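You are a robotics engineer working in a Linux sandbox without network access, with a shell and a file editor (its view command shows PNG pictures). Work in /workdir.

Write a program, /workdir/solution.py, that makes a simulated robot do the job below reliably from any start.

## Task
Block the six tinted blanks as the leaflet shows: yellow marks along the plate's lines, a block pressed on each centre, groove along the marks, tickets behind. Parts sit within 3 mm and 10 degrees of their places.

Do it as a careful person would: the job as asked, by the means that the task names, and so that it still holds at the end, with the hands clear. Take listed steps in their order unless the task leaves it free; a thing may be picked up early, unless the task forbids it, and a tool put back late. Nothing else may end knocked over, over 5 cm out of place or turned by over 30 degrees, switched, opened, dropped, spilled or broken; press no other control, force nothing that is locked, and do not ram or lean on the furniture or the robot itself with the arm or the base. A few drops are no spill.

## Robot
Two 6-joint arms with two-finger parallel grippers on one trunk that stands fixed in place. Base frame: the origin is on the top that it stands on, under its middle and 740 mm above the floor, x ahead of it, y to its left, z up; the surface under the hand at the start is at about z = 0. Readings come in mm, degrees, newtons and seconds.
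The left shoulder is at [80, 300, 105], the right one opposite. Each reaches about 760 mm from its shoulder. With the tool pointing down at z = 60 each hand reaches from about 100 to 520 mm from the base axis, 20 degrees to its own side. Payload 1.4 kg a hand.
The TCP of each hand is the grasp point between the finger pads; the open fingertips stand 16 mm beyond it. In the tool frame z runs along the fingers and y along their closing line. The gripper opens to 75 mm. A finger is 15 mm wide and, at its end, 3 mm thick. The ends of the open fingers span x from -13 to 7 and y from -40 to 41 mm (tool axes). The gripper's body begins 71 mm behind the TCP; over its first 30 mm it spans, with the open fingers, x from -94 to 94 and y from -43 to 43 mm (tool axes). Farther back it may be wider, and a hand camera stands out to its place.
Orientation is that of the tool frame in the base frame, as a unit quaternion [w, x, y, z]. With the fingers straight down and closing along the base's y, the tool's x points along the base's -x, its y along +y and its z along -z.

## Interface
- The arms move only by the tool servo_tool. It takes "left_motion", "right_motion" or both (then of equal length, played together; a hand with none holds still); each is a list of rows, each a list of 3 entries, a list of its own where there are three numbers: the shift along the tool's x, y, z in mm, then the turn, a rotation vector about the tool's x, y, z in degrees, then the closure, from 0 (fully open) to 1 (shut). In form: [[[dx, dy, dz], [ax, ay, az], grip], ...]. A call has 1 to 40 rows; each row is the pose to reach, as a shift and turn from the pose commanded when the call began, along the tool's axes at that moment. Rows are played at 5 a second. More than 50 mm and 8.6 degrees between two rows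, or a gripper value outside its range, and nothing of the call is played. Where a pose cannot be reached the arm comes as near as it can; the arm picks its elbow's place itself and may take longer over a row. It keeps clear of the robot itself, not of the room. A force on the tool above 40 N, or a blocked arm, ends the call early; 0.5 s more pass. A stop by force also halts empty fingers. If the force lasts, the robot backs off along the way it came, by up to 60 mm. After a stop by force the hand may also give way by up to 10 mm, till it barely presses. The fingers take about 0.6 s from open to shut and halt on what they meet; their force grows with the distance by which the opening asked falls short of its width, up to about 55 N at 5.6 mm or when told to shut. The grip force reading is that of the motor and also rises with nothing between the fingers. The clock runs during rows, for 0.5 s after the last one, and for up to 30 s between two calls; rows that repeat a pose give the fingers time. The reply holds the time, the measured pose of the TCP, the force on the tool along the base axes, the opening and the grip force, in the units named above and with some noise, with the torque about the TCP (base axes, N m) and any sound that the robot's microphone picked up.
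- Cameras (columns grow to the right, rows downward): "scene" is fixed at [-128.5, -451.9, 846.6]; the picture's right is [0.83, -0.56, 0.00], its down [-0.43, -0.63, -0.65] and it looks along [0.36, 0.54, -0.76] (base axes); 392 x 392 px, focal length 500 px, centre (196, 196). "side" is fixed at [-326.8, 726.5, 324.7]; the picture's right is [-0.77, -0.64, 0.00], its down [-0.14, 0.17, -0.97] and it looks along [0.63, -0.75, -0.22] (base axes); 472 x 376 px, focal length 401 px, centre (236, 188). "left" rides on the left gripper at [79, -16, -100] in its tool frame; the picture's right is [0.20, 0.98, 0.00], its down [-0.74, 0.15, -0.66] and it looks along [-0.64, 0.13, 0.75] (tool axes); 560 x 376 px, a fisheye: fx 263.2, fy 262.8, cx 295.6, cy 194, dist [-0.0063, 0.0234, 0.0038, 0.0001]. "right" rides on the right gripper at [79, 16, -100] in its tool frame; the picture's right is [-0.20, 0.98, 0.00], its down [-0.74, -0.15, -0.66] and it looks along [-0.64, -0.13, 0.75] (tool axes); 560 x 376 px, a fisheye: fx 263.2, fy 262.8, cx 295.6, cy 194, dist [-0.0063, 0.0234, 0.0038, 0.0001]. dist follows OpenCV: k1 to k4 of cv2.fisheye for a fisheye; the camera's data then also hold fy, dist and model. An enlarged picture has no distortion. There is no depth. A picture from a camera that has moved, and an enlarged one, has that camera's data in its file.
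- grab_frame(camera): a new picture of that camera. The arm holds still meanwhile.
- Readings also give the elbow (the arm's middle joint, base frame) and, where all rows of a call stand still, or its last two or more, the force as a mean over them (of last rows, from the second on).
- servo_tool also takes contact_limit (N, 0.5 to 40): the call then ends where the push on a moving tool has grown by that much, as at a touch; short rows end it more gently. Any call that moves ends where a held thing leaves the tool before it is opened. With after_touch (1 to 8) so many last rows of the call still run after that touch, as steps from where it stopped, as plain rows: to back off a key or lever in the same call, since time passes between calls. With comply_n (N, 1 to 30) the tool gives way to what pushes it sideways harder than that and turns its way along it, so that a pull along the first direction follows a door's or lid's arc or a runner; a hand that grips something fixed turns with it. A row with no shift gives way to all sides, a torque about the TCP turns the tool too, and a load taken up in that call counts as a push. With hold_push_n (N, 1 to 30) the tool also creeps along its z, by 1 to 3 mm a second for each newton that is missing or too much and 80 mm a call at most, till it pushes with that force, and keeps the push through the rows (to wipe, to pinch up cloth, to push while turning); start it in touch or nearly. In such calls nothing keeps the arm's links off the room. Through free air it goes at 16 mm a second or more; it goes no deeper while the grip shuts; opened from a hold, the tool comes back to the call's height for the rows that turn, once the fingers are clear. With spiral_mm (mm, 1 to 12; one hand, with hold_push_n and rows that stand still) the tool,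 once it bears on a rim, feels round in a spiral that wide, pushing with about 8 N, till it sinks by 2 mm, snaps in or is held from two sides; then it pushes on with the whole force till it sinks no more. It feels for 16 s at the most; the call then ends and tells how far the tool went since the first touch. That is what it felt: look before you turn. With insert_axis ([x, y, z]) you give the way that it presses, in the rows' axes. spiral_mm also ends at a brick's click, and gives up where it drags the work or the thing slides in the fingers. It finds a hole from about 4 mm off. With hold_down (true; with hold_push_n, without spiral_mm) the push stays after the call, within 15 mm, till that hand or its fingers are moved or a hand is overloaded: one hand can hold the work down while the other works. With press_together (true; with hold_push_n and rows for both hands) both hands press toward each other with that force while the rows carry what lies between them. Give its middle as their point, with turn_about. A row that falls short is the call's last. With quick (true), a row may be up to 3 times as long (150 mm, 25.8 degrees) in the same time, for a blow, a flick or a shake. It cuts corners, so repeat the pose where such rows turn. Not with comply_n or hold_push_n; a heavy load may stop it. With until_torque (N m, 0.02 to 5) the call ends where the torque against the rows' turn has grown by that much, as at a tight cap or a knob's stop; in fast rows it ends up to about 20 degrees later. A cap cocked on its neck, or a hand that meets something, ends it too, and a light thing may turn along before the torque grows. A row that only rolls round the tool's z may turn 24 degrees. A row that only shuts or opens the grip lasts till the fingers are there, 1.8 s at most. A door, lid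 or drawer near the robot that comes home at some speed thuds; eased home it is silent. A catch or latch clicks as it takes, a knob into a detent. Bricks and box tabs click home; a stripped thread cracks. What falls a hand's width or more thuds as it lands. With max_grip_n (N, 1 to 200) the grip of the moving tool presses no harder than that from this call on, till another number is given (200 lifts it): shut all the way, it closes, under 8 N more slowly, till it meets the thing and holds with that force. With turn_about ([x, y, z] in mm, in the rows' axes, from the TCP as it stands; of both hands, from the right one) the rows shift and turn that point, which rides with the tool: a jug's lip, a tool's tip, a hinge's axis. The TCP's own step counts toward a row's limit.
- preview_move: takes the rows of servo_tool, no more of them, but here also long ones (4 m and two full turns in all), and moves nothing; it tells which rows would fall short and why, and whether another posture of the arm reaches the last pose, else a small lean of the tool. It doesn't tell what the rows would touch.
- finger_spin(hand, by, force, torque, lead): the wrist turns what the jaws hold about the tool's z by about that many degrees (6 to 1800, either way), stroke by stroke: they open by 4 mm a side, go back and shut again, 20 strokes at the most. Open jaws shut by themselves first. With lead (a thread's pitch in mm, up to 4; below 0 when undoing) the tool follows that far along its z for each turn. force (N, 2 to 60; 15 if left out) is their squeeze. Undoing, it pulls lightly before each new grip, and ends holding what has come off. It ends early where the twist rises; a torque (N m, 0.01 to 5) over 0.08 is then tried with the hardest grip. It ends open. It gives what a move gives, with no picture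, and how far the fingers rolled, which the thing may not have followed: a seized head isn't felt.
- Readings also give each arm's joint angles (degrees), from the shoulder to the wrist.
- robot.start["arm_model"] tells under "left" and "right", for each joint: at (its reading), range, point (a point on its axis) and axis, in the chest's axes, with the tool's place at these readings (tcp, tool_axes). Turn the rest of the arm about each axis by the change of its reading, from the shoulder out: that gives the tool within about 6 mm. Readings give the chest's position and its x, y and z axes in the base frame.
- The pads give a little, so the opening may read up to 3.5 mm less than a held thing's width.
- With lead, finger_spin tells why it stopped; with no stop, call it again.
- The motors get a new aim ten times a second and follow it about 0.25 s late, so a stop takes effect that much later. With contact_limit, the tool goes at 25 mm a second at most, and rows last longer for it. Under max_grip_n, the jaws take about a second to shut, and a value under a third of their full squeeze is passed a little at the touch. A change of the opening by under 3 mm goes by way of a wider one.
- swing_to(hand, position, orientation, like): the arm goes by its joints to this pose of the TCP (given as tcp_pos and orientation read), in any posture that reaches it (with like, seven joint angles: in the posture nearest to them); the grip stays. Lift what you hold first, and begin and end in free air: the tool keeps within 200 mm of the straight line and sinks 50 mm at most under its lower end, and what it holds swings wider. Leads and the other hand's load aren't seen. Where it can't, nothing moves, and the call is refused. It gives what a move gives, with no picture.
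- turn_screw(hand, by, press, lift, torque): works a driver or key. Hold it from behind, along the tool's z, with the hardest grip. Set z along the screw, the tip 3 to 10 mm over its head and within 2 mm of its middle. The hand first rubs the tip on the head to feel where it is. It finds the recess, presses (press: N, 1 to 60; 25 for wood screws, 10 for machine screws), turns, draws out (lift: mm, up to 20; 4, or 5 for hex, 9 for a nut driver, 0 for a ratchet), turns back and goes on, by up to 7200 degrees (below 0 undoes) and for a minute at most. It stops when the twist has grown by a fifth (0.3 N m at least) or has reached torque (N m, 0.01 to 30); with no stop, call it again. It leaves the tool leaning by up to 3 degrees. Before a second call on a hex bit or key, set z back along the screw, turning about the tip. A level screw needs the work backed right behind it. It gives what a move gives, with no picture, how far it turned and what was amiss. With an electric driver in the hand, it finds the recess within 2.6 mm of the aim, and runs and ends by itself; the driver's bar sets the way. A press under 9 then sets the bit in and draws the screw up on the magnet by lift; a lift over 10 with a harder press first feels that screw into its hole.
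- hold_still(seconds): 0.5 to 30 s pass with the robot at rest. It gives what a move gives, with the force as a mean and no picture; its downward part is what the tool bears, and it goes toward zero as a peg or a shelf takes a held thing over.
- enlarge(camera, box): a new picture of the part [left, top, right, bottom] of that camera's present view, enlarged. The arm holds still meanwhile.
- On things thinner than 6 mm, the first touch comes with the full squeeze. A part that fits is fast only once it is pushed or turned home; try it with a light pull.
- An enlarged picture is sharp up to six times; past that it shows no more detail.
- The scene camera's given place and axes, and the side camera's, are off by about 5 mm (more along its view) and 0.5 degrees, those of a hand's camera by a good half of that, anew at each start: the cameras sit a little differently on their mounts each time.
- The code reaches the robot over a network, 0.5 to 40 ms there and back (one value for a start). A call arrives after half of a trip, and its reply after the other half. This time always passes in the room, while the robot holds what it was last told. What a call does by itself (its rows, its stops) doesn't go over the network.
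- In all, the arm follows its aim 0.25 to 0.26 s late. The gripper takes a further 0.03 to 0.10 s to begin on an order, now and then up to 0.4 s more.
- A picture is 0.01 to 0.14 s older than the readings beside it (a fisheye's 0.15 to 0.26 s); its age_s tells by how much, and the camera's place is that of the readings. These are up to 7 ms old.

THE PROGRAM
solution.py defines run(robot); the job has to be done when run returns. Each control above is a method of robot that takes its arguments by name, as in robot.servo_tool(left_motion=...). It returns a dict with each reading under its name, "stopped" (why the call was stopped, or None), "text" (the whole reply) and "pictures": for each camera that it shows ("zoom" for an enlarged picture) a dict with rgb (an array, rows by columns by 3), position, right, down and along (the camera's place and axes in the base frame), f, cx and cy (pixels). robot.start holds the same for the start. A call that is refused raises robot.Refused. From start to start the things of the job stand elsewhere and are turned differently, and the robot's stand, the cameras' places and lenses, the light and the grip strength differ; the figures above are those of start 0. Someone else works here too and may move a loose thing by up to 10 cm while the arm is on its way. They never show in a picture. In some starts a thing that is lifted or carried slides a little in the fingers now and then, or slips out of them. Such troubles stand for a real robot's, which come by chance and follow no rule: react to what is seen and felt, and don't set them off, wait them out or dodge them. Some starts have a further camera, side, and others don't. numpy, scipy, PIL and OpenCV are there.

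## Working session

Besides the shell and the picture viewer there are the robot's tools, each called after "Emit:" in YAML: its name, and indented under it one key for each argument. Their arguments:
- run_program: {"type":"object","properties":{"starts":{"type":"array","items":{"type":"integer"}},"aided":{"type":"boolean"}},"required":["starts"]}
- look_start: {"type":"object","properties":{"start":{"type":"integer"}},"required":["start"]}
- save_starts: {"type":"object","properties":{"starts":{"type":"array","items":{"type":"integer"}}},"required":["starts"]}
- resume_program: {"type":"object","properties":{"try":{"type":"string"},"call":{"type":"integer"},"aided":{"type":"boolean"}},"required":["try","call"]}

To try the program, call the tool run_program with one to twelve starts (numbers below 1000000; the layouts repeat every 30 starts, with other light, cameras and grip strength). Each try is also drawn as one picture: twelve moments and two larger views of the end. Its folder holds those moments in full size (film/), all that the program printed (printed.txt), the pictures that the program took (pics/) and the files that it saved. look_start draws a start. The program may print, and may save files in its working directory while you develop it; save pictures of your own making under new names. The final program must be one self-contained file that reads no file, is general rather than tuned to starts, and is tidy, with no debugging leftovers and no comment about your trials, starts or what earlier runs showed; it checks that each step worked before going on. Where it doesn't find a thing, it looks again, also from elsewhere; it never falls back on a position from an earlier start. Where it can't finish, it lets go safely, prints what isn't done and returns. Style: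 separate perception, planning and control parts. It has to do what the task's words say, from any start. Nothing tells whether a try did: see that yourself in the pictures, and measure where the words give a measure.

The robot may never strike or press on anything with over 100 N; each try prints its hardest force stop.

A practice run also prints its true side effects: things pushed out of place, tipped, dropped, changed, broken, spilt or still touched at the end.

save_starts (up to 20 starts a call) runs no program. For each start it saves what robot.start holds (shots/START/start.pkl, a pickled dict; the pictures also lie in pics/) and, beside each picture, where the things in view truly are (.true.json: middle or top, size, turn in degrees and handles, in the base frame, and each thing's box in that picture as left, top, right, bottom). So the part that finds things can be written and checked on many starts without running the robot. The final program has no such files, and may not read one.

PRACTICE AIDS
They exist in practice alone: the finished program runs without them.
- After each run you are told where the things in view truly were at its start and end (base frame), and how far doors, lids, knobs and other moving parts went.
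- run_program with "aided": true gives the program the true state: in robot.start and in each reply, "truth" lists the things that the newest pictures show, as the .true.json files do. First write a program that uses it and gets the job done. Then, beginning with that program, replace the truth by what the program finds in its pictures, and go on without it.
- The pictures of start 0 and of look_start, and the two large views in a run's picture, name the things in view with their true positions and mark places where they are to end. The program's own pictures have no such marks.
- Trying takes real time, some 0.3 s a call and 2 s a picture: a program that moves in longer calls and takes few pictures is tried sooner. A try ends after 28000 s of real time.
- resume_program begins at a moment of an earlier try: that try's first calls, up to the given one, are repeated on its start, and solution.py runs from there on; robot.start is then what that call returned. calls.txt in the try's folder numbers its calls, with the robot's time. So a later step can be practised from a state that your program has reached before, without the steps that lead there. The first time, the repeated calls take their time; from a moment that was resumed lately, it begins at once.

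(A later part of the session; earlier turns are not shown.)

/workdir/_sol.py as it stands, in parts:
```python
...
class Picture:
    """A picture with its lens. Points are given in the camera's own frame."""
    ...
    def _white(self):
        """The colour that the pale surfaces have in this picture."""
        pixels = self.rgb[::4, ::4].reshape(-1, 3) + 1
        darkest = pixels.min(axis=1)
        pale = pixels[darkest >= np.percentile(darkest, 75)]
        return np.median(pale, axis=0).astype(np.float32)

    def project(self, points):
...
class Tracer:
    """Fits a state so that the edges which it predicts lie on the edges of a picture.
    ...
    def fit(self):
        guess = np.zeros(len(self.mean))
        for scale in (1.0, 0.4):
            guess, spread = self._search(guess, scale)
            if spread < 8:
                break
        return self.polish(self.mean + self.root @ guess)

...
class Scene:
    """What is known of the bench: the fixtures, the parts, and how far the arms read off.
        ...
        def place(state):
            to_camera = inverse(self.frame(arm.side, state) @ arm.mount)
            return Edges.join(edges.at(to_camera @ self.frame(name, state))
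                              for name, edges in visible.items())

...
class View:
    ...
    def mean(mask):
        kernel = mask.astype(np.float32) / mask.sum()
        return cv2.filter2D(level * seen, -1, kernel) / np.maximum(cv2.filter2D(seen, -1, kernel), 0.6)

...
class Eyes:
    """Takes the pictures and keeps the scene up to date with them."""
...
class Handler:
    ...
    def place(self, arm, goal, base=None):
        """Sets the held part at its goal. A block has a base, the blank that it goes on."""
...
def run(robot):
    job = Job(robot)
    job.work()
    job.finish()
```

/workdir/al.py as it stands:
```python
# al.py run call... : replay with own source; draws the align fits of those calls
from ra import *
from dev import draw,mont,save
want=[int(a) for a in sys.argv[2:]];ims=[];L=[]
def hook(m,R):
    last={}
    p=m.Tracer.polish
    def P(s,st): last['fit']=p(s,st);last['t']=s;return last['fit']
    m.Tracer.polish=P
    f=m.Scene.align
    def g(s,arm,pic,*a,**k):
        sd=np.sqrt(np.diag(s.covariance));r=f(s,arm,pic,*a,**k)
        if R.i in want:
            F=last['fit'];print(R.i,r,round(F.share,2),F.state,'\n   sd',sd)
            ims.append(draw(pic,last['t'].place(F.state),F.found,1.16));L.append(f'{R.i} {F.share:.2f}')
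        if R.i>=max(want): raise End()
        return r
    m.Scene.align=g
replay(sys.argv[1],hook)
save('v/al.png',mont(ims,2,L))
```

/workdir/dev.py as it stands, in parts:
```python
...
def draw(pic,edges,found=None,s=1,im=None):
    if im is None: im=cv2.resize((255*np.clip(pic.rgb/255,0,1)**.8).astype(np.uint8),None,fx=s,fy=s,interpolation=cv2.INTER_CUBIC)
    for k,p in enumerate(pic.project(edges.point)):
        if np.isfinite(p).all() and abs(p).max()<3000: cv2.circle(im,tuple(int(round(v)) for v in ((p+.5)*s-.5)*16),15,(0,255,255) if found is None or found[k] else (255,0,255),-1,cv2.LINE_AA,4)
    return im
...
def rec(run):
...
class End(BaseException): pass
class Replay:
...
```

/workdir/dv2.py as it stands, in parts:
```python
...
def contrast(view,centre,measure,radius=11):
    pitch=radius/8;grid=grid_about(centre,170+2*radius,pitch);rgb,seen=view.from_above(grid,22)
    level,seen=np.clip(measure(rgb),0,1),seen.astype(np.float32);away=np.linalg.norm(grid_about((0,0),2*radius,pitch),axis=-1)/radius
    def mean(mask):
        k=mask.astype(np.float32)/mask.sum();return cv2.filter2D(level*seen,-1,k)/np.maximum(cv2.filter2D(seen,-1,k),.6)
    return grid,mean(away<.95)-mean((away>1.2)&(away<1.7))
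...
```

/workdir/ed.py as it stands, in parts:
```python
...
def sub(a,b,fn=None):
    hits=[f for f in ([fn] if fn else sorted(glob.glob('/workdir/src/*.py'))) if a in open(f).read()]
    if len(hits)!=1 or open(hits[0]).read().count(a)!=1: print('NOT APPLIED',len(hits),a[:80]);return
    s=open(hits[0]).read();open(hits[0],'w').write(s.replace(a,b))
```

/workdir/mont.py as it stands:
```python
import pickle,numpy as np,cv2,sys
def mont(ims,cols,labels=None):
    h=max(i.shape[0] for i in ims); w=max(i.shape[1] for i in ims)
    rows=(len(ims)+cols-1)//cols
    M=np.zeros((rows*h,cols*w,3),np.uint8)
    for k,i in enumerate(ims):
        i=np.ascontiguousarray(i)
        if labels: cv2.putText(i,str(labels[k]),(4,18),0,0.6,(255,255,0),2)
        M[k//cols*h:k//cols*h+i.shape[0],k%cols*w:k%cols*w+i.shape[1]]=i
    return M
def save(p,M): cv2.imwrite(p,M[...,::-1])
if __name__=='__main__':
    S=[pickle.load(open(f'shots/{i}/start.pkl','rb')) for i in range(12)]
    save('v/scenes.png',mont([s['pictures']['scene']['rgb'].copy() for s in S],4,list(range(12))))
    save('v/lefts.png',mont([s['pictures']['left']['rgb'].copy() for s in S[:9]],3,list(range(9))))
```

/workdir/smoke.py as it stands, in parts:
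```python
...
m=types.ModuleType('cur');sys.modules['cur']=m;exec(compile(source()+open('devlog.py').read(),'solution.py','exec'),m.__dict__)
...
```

```bash
cd /workdir && cat runs/025_start109/log.txt | head -60; cat ra.py dev.py | head -150; ls runs/025_start109/pics | head -60
```

```text
cal left True [4.9 0.3 -7.0 0.0 -0.0 -0.1] 0.95
anchor #5 plate True al 0.82 [347 92 0] [353.6 87.3 1.3]
anchor #7 left board True al 0.74 [324 283 -3] [325.9 281.9 -4.3]
  id #9 blank [241 287 20] grey -0.03 0.98
  id #10 blank [326 280 20] brown 0.24 1.00
  id #11 blank [408 274 20] green -0.38 1.00
  id #12 block [231 365 9] red 0.00 0.99
  id #13 block [276 361 9] red 0.00 1.00
  id #14 block [307 354 9] red 0.00 0.99
  id #15 ticket [362 344 8] green -0.49 0.99
  id #16 ticket [432 339 8] grey -0.04 1.00
  id #17 ticket [467 336 8] brown 0.31 1.00
cal right True [0.8 -2.9 3.8 -0.1 -0.1 -0.1] 0.99
  #21 align failed al 0.44
anchor #21 right board False al 0.44 [380 -124 0] [0.0 0.0 0.0]
  #23 align failed al 0.46
anchor #23 right board False al 0.46 [379 -121 0] [0.0 0.0 0.0]
  #25 align failed al 0.40
anchor #25 right board False al 0.40 [380 -124 0] [0.0 0.0 0.0]
  #27 align failed al 0.40
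anchor #27 right board False al 0.40 [379 -123 0] [0.0 0.0 0.0]
  #29 align failed al 0.43
anchor #29 right board False al 0.43 [380 -122 0] [0.0 0.0 0.0]
  #33 align failed al 0.42
anchor #33 right board False al 0.42 [375 -122 0] [0.0 0.0 0.0]
  #35 align failed al 0.48
anchor #35 right board False al 0.48 [372 -113 3] [0.0 0.0 0.0]
  #39 align failed al 0.41
anchor #39 right board False al 0.41 [384 -123 0] [0.0 0.0 0.0]
  #56 align failed al 0.58
anchor #56 right board False al 0.58 [340 435 -6] [0.0 0.0 0.0]
  #61 align failed al 0.44
anchor #61 right board False al 0.44 [378 -122 0] [0.0 0.0 0.0]
anchor #72 plate True al 0.86 [355 82 0] [351.9 83.8 -0.2]
anchor #74 left board True al 0.81 [326 285 -3] [325.7 281.7 -4.3]
  #78 align failed al 0.44
anchor #78 right board False al 0.44 [380 -124 0] [0.0 0.0 0.0]
  #80 align failed al 0.48
anchor #80 right board False al 0.48 [379 -121 0] [0.0 0.0 0.0]
  #82 align failed al 0.38
anchor #82 right board False al 0.38 [380 -124 0] [0.0 0.0 0.0]
  #84 align failed al 0.48
anchor #84 right board False al 0.48 [379 -121 0] [0.0 0.0 0.0]
  #86 align failed al 0.40
anchor #86 right board False al 0.40 [380 -122 0] [0.0 0.0 0.0]
  #90 align failed al 0.51
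anchor #90 right board False al 0.51 [375 -122 0] [0.0 0.0 0.0]
  #92 align failed al 0.48
anchor #92 right board False al 0.48 [372 -114 3] [0.0 0.0 0.0]
  #96 align failed al 0.44
anchor #96 right board False al 0.44 [384 -124 0] [0.0 0.0 0.0]
  #113 align failed al 0.63
anchor #113 right board False al 0.63 [340 432 -6] [0.0 0.0 0.0]
  #118 align failed al 0.54
anchor #118 right board False al 0.54 [378 -122 0] [0.0 0.0 0.0]
anchor #129 plate True al 0.87 [352 81 0] [352.0 83.4 -0.2]
anchor #131 left board True al 0.84 [326 285 -3] [325.5 281.6 -4.4]
  #135 align failed al 0.47
anchor #135 right board False al 0.47 [380 -124 0] [0.0 0.0 0.0]
  #137 align failed al 0.46
# ra.py run call : replay with own source up to a call; prints the aims of that call; saves the scene state
import glob,sys,types,pickle,numpy as np
from dev import Replay,End
np.set_printoptions(precision=1,suppress=True,linewidth=200)
def replay(run,hook):
    d=sorted(glob.glob(f'/workdir/runs/*{run}*'))[-1]
    src=open(d+'/solution.py').read().split('# ---- development log')[0]
    m=types.ModuleType('old');sys.modules['old']=m;exec(src,m.__dict__)
    R=Replay(run);hook(m,R)
    try: m.run(R)
    except End as e: print('ended',e)
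if __name__=='__main__':
    want=[int(a) for a in sys.argv[2:]]
    def hook(m,R):
        f=m.Arm.aim
        def g(s,aims,**k):
            if R.i+1 in want:
                print('call',R.i+1,'offsets',s.scene.offsets(s.side),'sag',s.sag,'joints',s.joints)
                for a in aims: print(a,s.kinematics.forward(a)[:3,3])
                if R.i+1==max(want): raise End()
            f(s,aims,**k)
        m.Arm.aim=g
    replay(sys.argv[1],hook)
import glob,pickle,json,types,sys
def source(): return ''.join(open(f).read() for f in sorted(glob.glob('/workdir/src/*.py')))
open('/workdir/_sol.py','w').write(source())
import importlib; sys.dont_write_bytecode=True
from _sol import *
from mont import mont,save
np.set_printoptions(precision=2,suppress=True,linewidth=200)
def start(i): return pickle.load(open(f'/workdir/shots/{i}/start.pkl','rb'))
def truth(i): return json.load(open(f'/workdir/shots/{i}/pics/000_scene.true.json'))['things']
def draw(pic,edges,found=None,s=1,im=None):
    if im is None: im=cv2.resize((255*np.clip(pic.rgb/255,0,1)**.8).astype(np.uint8),None,fx=s,fy=s,interpolation=cv2.INTER_CUBIC)
    for k,p in enumerate(pic.project(edges.point)):
        if np.isfinite(p).all() and abs(p).max()<3000: cv2.circle(im,tuple(int(round(v)) for v in ((p+.5)*s-.5)*16),15,(0,255,255) if found is None or found[k] else (255,0,255),-1,cv2.LINE_AA,4)
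    return im
def readpose(r,h):
    q=r[h+'_orientation'];T=shift(*r[h+'_tcp_pos']);T[:3,:3]=Rotation.from_quat([*q[1:],q[0]]).as_matrix();return T
def rec(run):
    d=sorted(glob.glob(f'/workdir/runs/*{run}*') if isinstance(run,str) else glob.glob(f'/workdir/runs/*_start{run}'))[-1]
    S,C=pickle.load(open(d+'/rec.pkl','rb'))
    files=iter(sorted((f for f in glob.glob(d+'/pics/*.png') if '/000_' not in f),key=lambda f:int(f.split('/')[-1].split('_')[0])))
    for r in [S]+[c[2] for c in C]:
        if isinstance(r,dict):
            for k,p in (r.get('pictures') or {}).items():
                p['rgb']=cv2.imdecode(p['rgb'],1) if p['rgb'] is not None else cv2.imread(f'{d}/pics/000_{k}.png' if r is S else next(files))[...,::-1].copy()
    return S,C
class End(BaseException): pass
class Replay:
    class Refused(Exception): pass
    def __init__(s,run): s.start,s.C=rec(run);s.i=0
    def __getattr__(s,name):
        def g(**kw):
            if s.i>=len(s.C) or s.C[s.i][0]!=name: raise End(s.i,name)
            s.i+=1;r=s.C[s.i-1][2]
            if isinstance(r,tuple): raise s.Refused(r[1])
            return r
        return g
000_left.json
000_left.png
000_right.json
000_right.png
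000_scene.json
000_scene.png
000_side.json
000_side.png
001_scene.json
001_scene.png
005_left.json
005_left.png
006_zoom.json
006_zoom.png
008_left.json
008_left.png
009_left.json
009_left.png
010_zoom.json
010_zoom.png
011_zoom.json
011_zoom.png
012_zoom.json
012_zoom.png
013_zoom.json
013_zoom.png
015_zoom.json
015_zoom.png
016_zoom.json
016_zoom.png
017_zoom.json
017_zoom.png
018_zoom.json
018_zoom.png
019_zoom.json
019_zoom.png
023_right.json
023_right.png
024_zoom.json
024_zoom.png
026_right.json
026_right.png
029_right.json
029_right.png
031_right.json
031_right.png
034_right.json
034_right.png
036_right.json
036_right.png
039_right.json
039_right.png
041_right.json
041_right.png
044_right.json
044_right.png
046_right.json
046_right.png
052_left.json
052_left.png
```

```bash
cd /workdir && timeout 550 python3 al.py 025_start109 21 23 33 35 2>&1 | tail -20
```

```text
21 False 0.44 [ 354.2   85.3    0.3  327.3  276.9   -3.7  371.8 -135.4    0.7   -0.2    0.    -0.2   -1.2    0.2   -2.    -4.8   -3.6   -0.1    0.1   -0.3    0.3    0.5   -0.2    1.5    1.4   -0.5    5.3    3.9
    2.9   -0.1    0.2] 
   sd [ 5.5  4.2  1.3  4.1  4.1  1.3 11.7 11.8  3.9  1.2  0.7  1.2  1.1  0.6  0.8  4.2  6.8  4.2  0.4  0.5  1.2  1.2  1.2  2.1  2.1  3.2  9.1  8.5  7.3  0.5  0.9]
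23 False 0.46 [ 356.6   91.2    1.8  331.1  278.8   -3.8  385.2 -135.     1.3   -0.5   -0.    -0.1   -1.2    0.3   -1.9   -4.    -4.5   -0.3    0.    -0.3    1.    -0.2   -0.3    1.2    2.9   -1.3    2.6    3.8
    0.5   -0.1   -0.2] 
   sd [ 5.5  4.2  1.3  4.1  4.1  1.3 12.9 14.5  4.   1.2  0.7  1.2  1.1  0.6  0.8  4.2  6.8  4.2  0.4  0.5  1.2  1.2  1.2  2.1  2.   3.1  9.1  8.4  7.3  0.5  0.9]
33 False 0.42 [ 349.3   86.     0.5  333.1  283.    -3.8  362.4 -128.     1.2   -0.1    0.    -0.2   -1.2    0.2   -2.    -4.4   -2.1   -0.2    0.    -0.3    0.3    0.5    0.6    0.5    0.3   -1.2    3.    -1.4
   -1.7   -0.1   -0.1] 
   sd [ 5.5  4.2  1.3  4.1  4.1  1.3 12.4 14.9  3.9  1.2  0.7  1.2  1.1  0.6  0.8  4.2  6.8  4.2  0.4  0.5  1.4  1.3  1.4  2.4  2.1  3.2 10.4  8.3  7.3  0.5  0.9]
35 False 0.48 [ 346.2   86.7    0.6  332.6  284.9   -4.6  361.8 -127.5    1.5    0.2    0.    -0.2   -1.2    0.2   -2.    -4.7   -0.5   -0.3    0.    -0.3    0.3    0.3    0.5    1.3   -0.    -1.     6.2   -1.9
   -1.5   -0.    -0.1] 
   sd [ 5.5  4.2  1.3  4.1  4.1  1.3 13.5 16.7  4.   1.2  0.7  1.2  1.1  0.6  0.8  4.2  6.8  4.2  0.4  0.5  1.4  1.4  1.4  2.4  1.9  3.2 10.4  8.1  7.3  0.5  0.9]
ended 
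```

View /workdir/v/al.png

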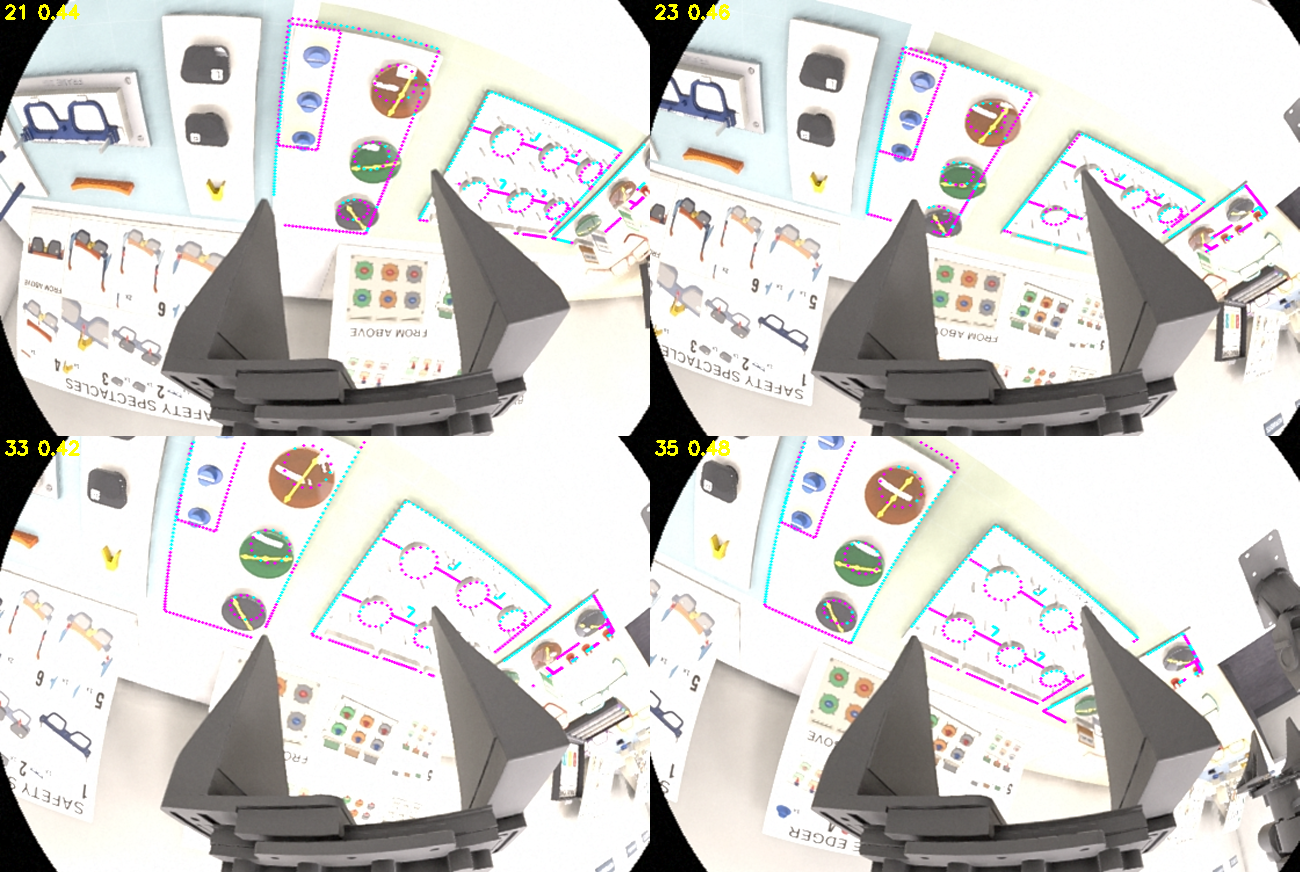

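```bash
cd /workdir && cat > o1.py <<'E'
from dev import *
S,C=rec('025_start109')
ims=[]
for i in (21,35):
    im=C[i-1][2]['pictures']['right']['rgb'][:260,200:560].astype(np.float32)
    ims.append(cv2.resize(im.astype(np.uint8),None,fx=1.8,fy=1.8,interpolation=cv2.INTER_CUBIC))
    ims.append(cv2.resize(np.clip((im-205)*5,0,255).astype(np.uint8),None,fx=1.8,fy=1.8,interpolation=cv2.INTER_CUBIC))
    P=Picture(C[i-1][2]['pictures']['right']);print(P.white, (P.rgb.min(-1)>245).mean(), im[60:64,110:114].reshape(-1,3))
save('v/o1.png',mont(ims,2,['']*4))
E
python3 o1.py
```

```text
Traceback (most recent call last):
  File "/workdir/o1.py", line 5, in <module>
    im=C[i-1][2]['pictures']['right']['rgb'][:260,200:560].astype(np.float32)
       ~~~~~~~~~~~~~~~~~~~~~^^^^^^^^^
KeyError: 'right'
```

View /workdir/v/o1.png

```text
The path /workdir/v/o1.png does not exist. Please provide a valid path.
```

```bash
cd /workdir && sed -i 's/for i in (21,35)/for i in (20,35)/' o1.py && python3 o1.py
```

```text
[256. 256. 256.] 0.41456117021276595 [[255. 255. 255.]
 [255. 255. 255.]
 [254. 255. 255.]
 [255. 255. 255.]
 [255. 255. 255.]
 [254. 255. 255.]
 [255. 255. 255.]
 [255. 255. 255.]
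 [255. 255. 255.]
 [254. 255. 255.]
 [254. 255. 255.]
 [254. 255. 254.]
 [255. 255. 255.]
 [255. 255. 255.]
 [254. 254. 255.]
 [254. 255. 254.]]
[256. 256. 256.] 0.46539703647416414 [[255. 255. 228.]
 [254. 254. 225.]
 [253. 254. 225.]
 [255. 255. 224.]
 [255. 255. 226.]
 [253. 254. 223.]
 [252. 253. 222.]
 [253. 254. 222.]
 [253. 253. 223.]
 [252. 253. 220.]
 [253. 254. 221.]
 [252. 252. 220.]
 [253. 254. 223.]
 [252. 253. 221.]
 [253. 255. 221.]
 [253. 254. 220.]]
```

View /workdir/v/o1.png

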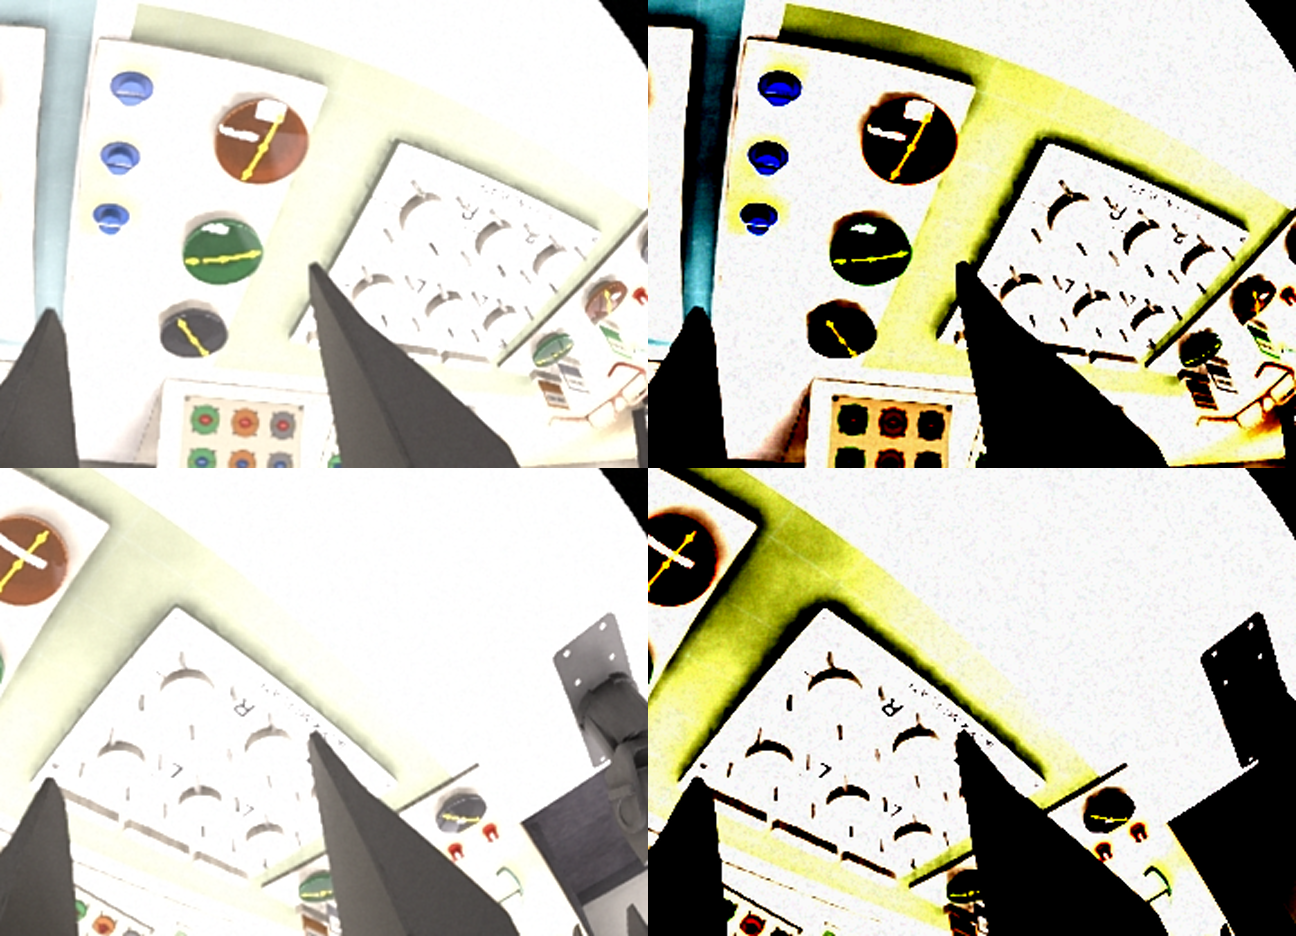

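```bash
cd /workdir && cat > o2.py <<'E'
from dev import *
import os
rows=[]
for d in sorted(glob.glob('/workdir/runs/02[2345]_start*')):
    for side in ('left','right'):
        fs=sorted(glob.glob(d+f'/pics/*_{side}.png'))[1::6]
        if not fs: continue
        v=[]
        for f in fs:
            rgb=cv2.imread(f)[::4,::4,::-1].reshape(-1,3).astype(np.float32)+1
            dk=rgb.min(1);w=np.median(rgb[dk>=np.percentile(dk,75)],axis=0)
            v.append((w.min(),(dk>247).mean()))
        v=np.array(v)
        rows.append((np.median(v[:,0]),os.path.basename(d),side,v[:,0].max(),np.median(v[:,1]),v[:,1].max()))
for r in sorted(rows)[::-1][:14]: print(r)
print(sorted(rows)[:3])
E
python3 o2.py; ls runs | tail -50 | tr '\n' ' '
```

```text
(np.float64(256.0), '025_start109', 'right', np.float64(256.0), np.float64(0.4634498480243161), np.float64(0.5768237082066869))
(np.float64(253.0), '025_start109', 'left', np.float64(255.0), np.float64(0.15965045592705168), np.float64(0.1905775075987842))
(np.float64(214.0), '024_start105', 'right', np.float64(229.0), np.float64(0.0005319148936170213), np.float64(0.01709726443768997))
(np.float64(205.0), '024_start91', 'right', np.float64(215.0), np.float64(0.0007598784194528875), np.float64(0.002127659574468085))
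(np.float64(205.0), '024_start91', 'left', np.float64(241.0), np.float64(0.000911854103343465), np.float64(0.0952887537993921))
(np.float64(204.0), '025_start108', 'left', np.float64(219.0), np.float64(0.0), np.float64(0.013069908814589666))
(np.float64(203.0), '024_start101', 'right', np.float64(203.0), np.float64(0.0005319148936170213), np.float64(0.0005319148936170213))
(np.float64(196.0), '024_start100', 'left', np.float64(224.0), np.float64(7.598784194528876e-05), np.float64(0.04544072948328268))
(np.float64(195.0), '024_start101', 'left', np.float64(223.0), np.float64(7.598784194528876e-05), np.float64(0.011626139817629179))
(np.float64(195.0), '024_start100', 'right', np.float64(195.0), np.float64(0.0), np.float64(0.0))
(np.float64(194.0), '024_start98', 'left', np.float64(209.0), np.float64(7.598784194528876e-05), np.float64(0.00364741641337386))
(np.float64(193.5), '024_start106', 'left', np.float64(216.0), np.float64(0.00015197568389057752), np.float64(0.010638297872340425))
(np.float64(193.0), '025_start119', 'left', np.float64(212.0), np.float64(0.00026595744680851064), np.float64(0.0121580547112462))
(np.float64(192.0), '025_start106', 'left', np.float64(209.0), np.float64(0.00037993920972644377), np.float64(0.005547112462006079))
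[(np.float64(138.0), '024_start107', 'right', np.float64(138.0), np.float64(0.0), np.float64(0.0)), (np.float64(143.0), '024_start99', 'right', np.float64(143.0), np.float64(0.0), np.float64(0.0)), (np.float64(146.0), '025_start113', 'right', np.float64(146.0), np.float64(0.0), np.float64(0.0))]
010_start3 011_start3 012_start13 012_start26 013_start2 014_start2 015_start2 016_start2 017_start2 018_start2 019_start30 019_start33 019_start43 019_start58 020_start63 020_start64 020_start65 020_start66 020_start72 020_start73 020_start74 020_start84 020_start86 020_start88 021_start72 022_start72 023_start72 024_start100 024_start101 024_start104 024_start105 024_start106 024_start107 024_start91 024_start97 024_start98 024_start99 025_start104 025_start106 025_start108 025_start109 025_start110 025_start111 025_start112 025_start113 025_start115 025_start117 025_start119 025_start98 030_start14 
```

```bash
cd /workdir && cat > o3.py <<'E'
from dev import *
import os
rows=[]
for d in sorted(glob.glob('/workdir/shots/*')):
    for side in ('left','right','scene'):
        f=d+f'/pics/000_{side}.png'
        if not os.path.exists(f): continue
        im=cv2.imread(f)[...,::-1]
        rgb=im[::4,::4].reshape(-1,3).astype(np.float32)+1
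        dk=rgb.min(1);w=np.median(rgb[dk>=np.percentile(dk,75)],axis=0)
        rows.append((round(float((dk>247).mean()),2),int(w.min()),os.path.basename(d),side,f))
rows.sort(reverse=True)
for r in rows[:14]: print(r[:4])
print(len(rows))
sel=[r for r in rows if r[3]!='scene'][:4]+sorted([r for r in rows if r[3]!='scene'],key=lambda r:r[1])[:2]
save('v/o1.png',mont([cv2.imread(r[4])[...,::-1].copy() for r in sel],2,[f'{r[2]} {r[3]} {r[1]}' for r in sel]))
E
python3 o3.py
```

```text
(0.15, 253, '5026', 'left')
(0.05, 234, '5076', 'scene')
(0.05, 233, '5028', 'scene')
(0.05, 231, '5001', 'right')
(0.04, 228, '12', 'scene')
(0.04, 226, '5057', 'left')
(0.04, 224, '5012', 'scene')
(0.04, 218, '3', 'scene')
(0.03, 226, '5020', 'left')
(0.03, 221, '5037', 'scene')
(0.03, 211, '5013', 'scene')
(0.03, 201, '5059', 'scene')
(0.02, 224, '5035', 'scene')
(0.02, 222, '7', 'scene')
330
```

View /workdir/v/o1.png

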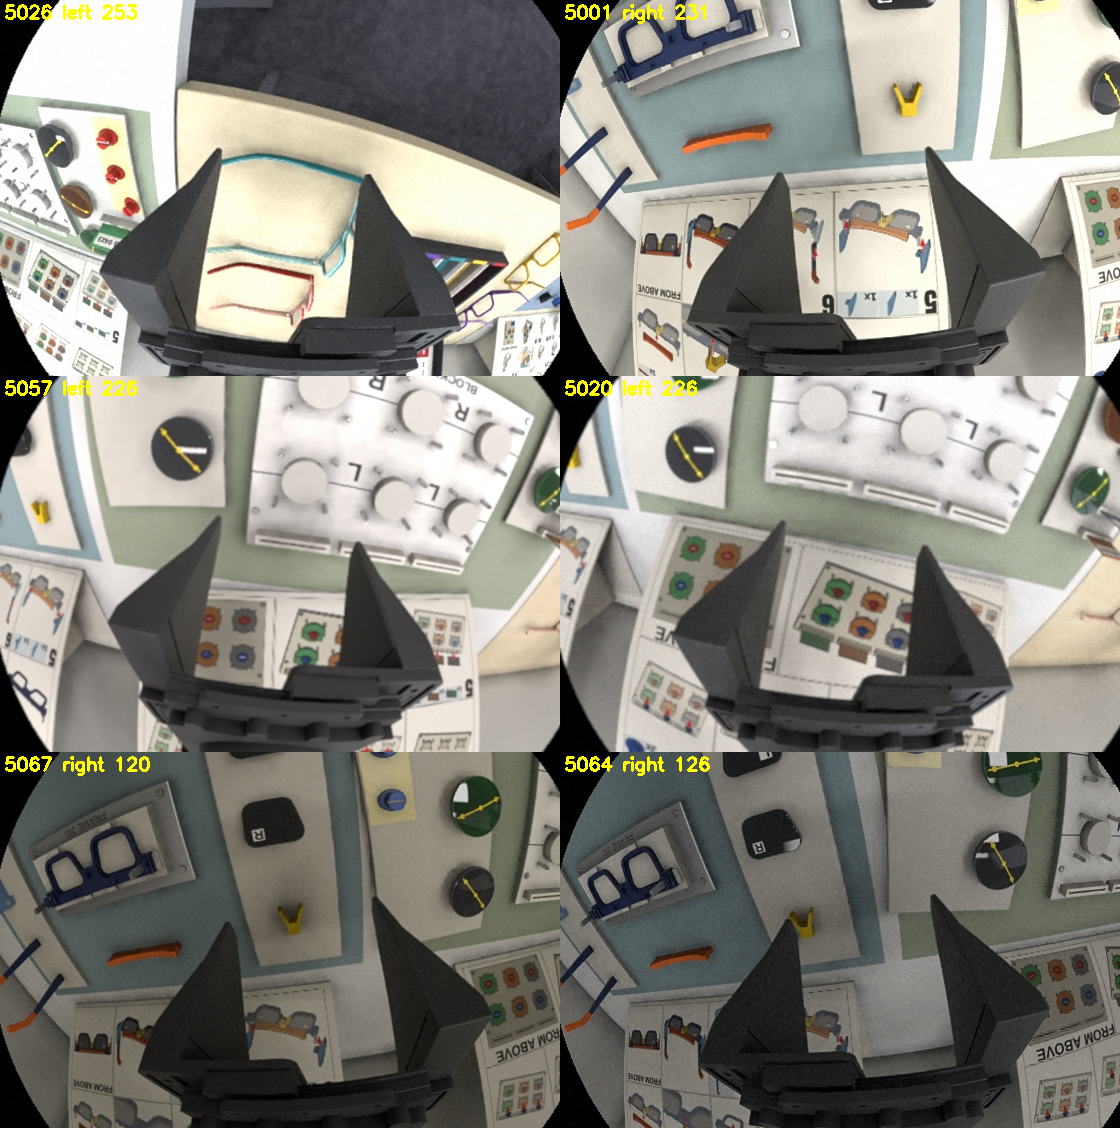

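```bash
cd /workdir && cat ed.py smoke.py && python3 - <<'E'
from ed import sub
sub('''    def __init__(self, data, white=None):
        self.rgb''','''    BURNT = 247              # the level above which a pixel shows nothing

    def __init__(self, data, tone=None):
        self.rgb''')
sub('''        self.white = self._white() if white is None else white
        self.balanced = self.rgb / self.white
''','''        white, gamma = self.tone = tone or self._tone()
        self.balanced = (self.rgb / white) ** gamma
''')
sub('''    def _white(self):
        """The colour that the pale surfaces have in this picture."""
''','''    def _tone(self):
        """The colour of the pale surfaces, and a gamma that gives an overexposed picture contrast."""
''')
sub('''        return np.median(pale, axis=0).astype(np.float32)
''','''        return np.median(pale, axis=0).astype(np.float32), 1 + 2.5 * float((darkest > self.BURNT).mean())
''')
sub('''    @staticmethod
    def read(image, pixels):''','''    def is_burnt(self, points):
        return self.read(self.rgb, self.project(points)[None])[0].min(axis=-1) > self.BURNT

    @staticmethod
    def read(image, pixels):''')
sub('wide.white)','wide.tone)')
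sub('''            state = fit.state
        return fit, {name''','''            state = fit.state
        fit.found = np.maximum(fit.found, 0.4 * picture.is_burnt(place(state).point))      # the benefit of the doubt
        return fit, {name''')
E
cat > o4.py <<'E'
# o4.py run call... : replay with CURRENT source; anchors forced to fail until the last call; draws fits
from dev import *
import _sol as m
want=[int(a) for a in sys.argv[2:]];ims=[];L=[]
R=Replay(sys.argv[1]);last={}
p=m.Tracer.polish
def P(s,st): last['fit']=p(s,st);last['t']=s;return last['fit']
m.Tracer.polish=P
tf=m.Scene._trace_fixtures
def T(s,*a):
    r=tf(s,*a);print('   ',R.i,r[0] and round(r[0].share,2),{k:round(v,2) for k,v in r[1].items()});return r
m.Scene._trace_fixtures=T
f=m.Scene.align
def g(s,arm,pic,*a,**k):
    r=f(s,arm,pic,*a,**k)
    if R.i in want:
        F=last['fit'];print(R.i,r,round(F.share,2),F.state[:9],pic.tone)
        im=cv2.resize((255*np.clip(pic.balanced,0,1)).astype(np.uint8),None,fx=1.16,fy=1.16,interpolation=cv2.INTER_CUBIC)
        ims.append(draw(pic,last['t'].place(F.state),F.found>.9,1.16,im));L.append(f'{R.i} {F.share:.2f}')
    if R.i>=max(want): raise End()
    return r and R.i<min(want)
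m.Scene.align=g
try: m.run(R)
except End as e: print('end',e)
save('v/al.png',mont(ims,2,L))
E
timeout 550 python3 o4.py 025_start109 21 23 25 27 29 35
```

```text
import glob
def sub(a,b,fn=None):
    hits=[f for f in ([fn] if fn else sorted(glob.glob('/workdir/src/*.py'))) if a in open(f).read()]
    if len(hits)!=1 or open(hits[0]).read().count(a)!=1: print('NOT APPLIED',len(hits),a[:80]);return
    s=open(hits[0]).read();open(hits[0],'w').write(s.replace(a,b))
# replays a recorded run against the current source + log, until the calls diverge
import sys,types,traceback
from dev import Replay,End,source
m=types.ModuleType('cur');sys.modules['cur']=m;exec(compile(source()+open('devlog.py').read(),'solution.py','exec'),m.__dict__)
R=Replay(sys.argv[1])
try: m.run(R)
except End as e: print('diverged',e)
except Exception: print(traceback.format_exc()[-900:])
open('v/log.txt','w').write('\n'.join(m._LOG)+'\n')
print('\n'.join(m._LOG[-int(sys.argv[2]) if len(sys.argv)>2 else -8:]))
    5 0.83 {'plate': np.float64(0.83)}
    7 0.75 {'plate': np.float64(0.79), 'left board': np.float64(0.71)}
    8 0.77 {'plate': np.float64(0.81), 'left board': np.float64(0.72)}
end (17, 'enlarge')Traceback (most recent call last):
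  File "/workdir/o4.py", line 25, in <module>
    save('v/al.png',mont(ims,2,L))
                    ~~~~^^^^^^^^^
  File "/workdir/mont.py", line 3, in mont
    h=max(i.shape[0] for i in ims); w=max(i.shape[1] for i in ims)
ValueError: max() iterable argument is empty
```

View /workdir/v/al.png

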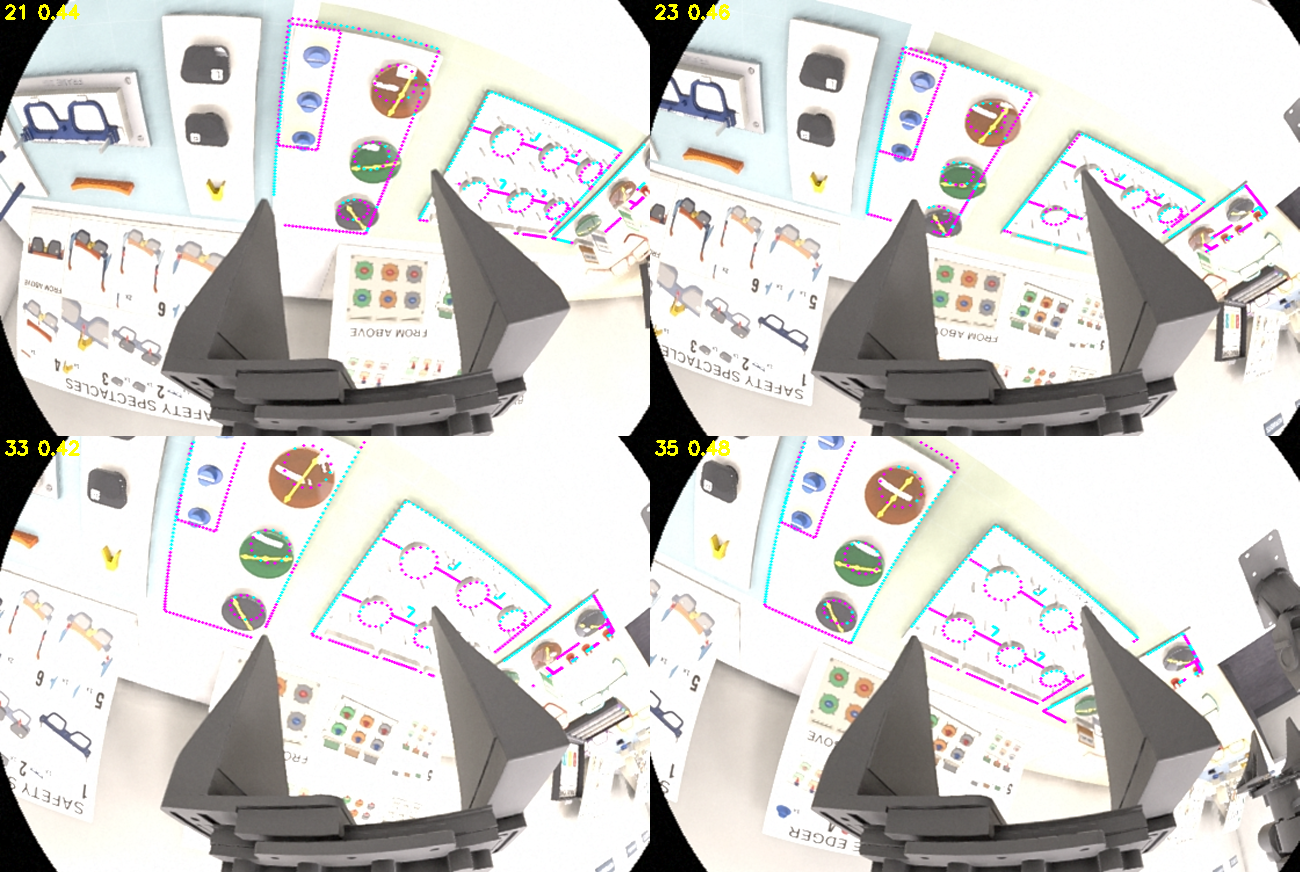

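```bash
cd /workdir && python3 - <<'E'
s=open('o4.py').read()
s=s.replace("try: m.run(R)","""def D(s,*a):
    while R.C[R.i][0]=='enlarge': R.i+=1
m.Eyes.discover=D
try: m.run(R)""")
open('o4.py','w').write(s)
E
timeout 550 python3 o4.py 025_start109 21 23 25 27 29 35
```

```text
    5 0.83 {'plate': np.float64(0.83)}
    7 0.75 {'plate': np.float64(0.79), 'left board': np.float64(0.71)}
    8 0.77 {'plate': np.float64(0.81), 'left board': np.float64(0.72)}
    21 0.61 {'plate': np.float64(0.64), 'left board': np.float64(0.65), 'right board': np.float64(0.55)}
    21 0.62 {'plate': np.float64(0.65), 'left board': np.float64(0.66), 'right board': np.float64(0.56)}
21 True 0.62 [ 349.72   84.4    -0.43  324.89  284.35   -5.34  370.5  -129.3     0.03] (array([256., 256., 256.], dtype=float32), 2.025455927051672)
    23 0.59 {'plate': np.float64(0.67), 'left board': np.float64(0.53), 'right board': np.float64(0.55)}
    23 0.58 {'plate': np.float64(0.64), 'left board': np.float64(0.51), 'right board': np.float64(0.58)}
23 True 0.58 [ 341.44   86.14    0.83  335.39  278.88   -5.    361.7  -126.56    1.18] (array([256., 256., 256.], dtype=float32), 2.158244680851064)
    25 0.65 {'plate': np.float64(0.71), 'left board': np.float64(0.78), 'right board': np.float64(0.48)}
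    25 0.67 {'plate': np.float64(0.7), 'right board': np.float64(0.56)}
25 False 0.67 [ 350.57   86.16   -0.23  326.03  285.81   -4.1   388.75 -129.24   -0.26] (array([256., 256., 256.], dtype=float32), 2.1151215805471124)
    27 0.57 {'plate': np.float64(0.68), 'left board': np.float64(0.55), 'right board': np.float64(0.43)}
    27 0.6 {'plate': np.float64(0.68), 'left board': np.float64(0.62), 'right board': np.float64(0.45)}
27 False 0.6 [ 355.17   85.11    0.34  328.04  275.94   -3.18  370.04 -136.21    0.45] (array([256., 256., 256.], dtype=float32), 2.4219224924012157)
    29 0.55 {'plate': np.float64(0.7), 'left board': np.float64(0.53), 'right board': np.float64(0.44)}
    29 0.54 {'plate': np.float64(0.7), 'left board': np.float64(0.54), 'right board': np.float64(0.41)}
29 False 0.54 [ 351.33   86.36    0.77  331.93  280.87   -3.23  372.72 -134.79    1.11] (array([256., 256., 256.], dtype=float32), 2.2401215805471124)
    31 0.52 {'plate': np.float64(0.64), 'left board': np.float64(0.48), 'right board': np.float64(0.42)}
    31 0.54 {'plate': np.float64(0.64), 'left board': np.float64(0.57), 'right board': np.float64(0.44)}
    33 0.57 {'plate': np.float64(0.66), 'left board': np.float64(0.48), 'right board': np.float64(0.55)}
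    33 0.61 {'plate': np.float64(0.65), 'left board': np.float64(0.58), 'right board': np.float64(0.59)}
    35 0.62 {'plate': np.float64(0.65), 'left board': np.float64(0.54), 'right board': np.float64(0.62)}
    35 0.63 {'plate': np.float64(0.65), 'left board': np.float64(0.59), 'right board': np.float64(0.64)}
35 True 0.63 [ 348.86   86.74   -0.24  324.96  285.14   -5.13  381.76 -127.49    0.57] (array([256., 256., 256.], dtype=float32), 2.1572948328267474)
end 
```

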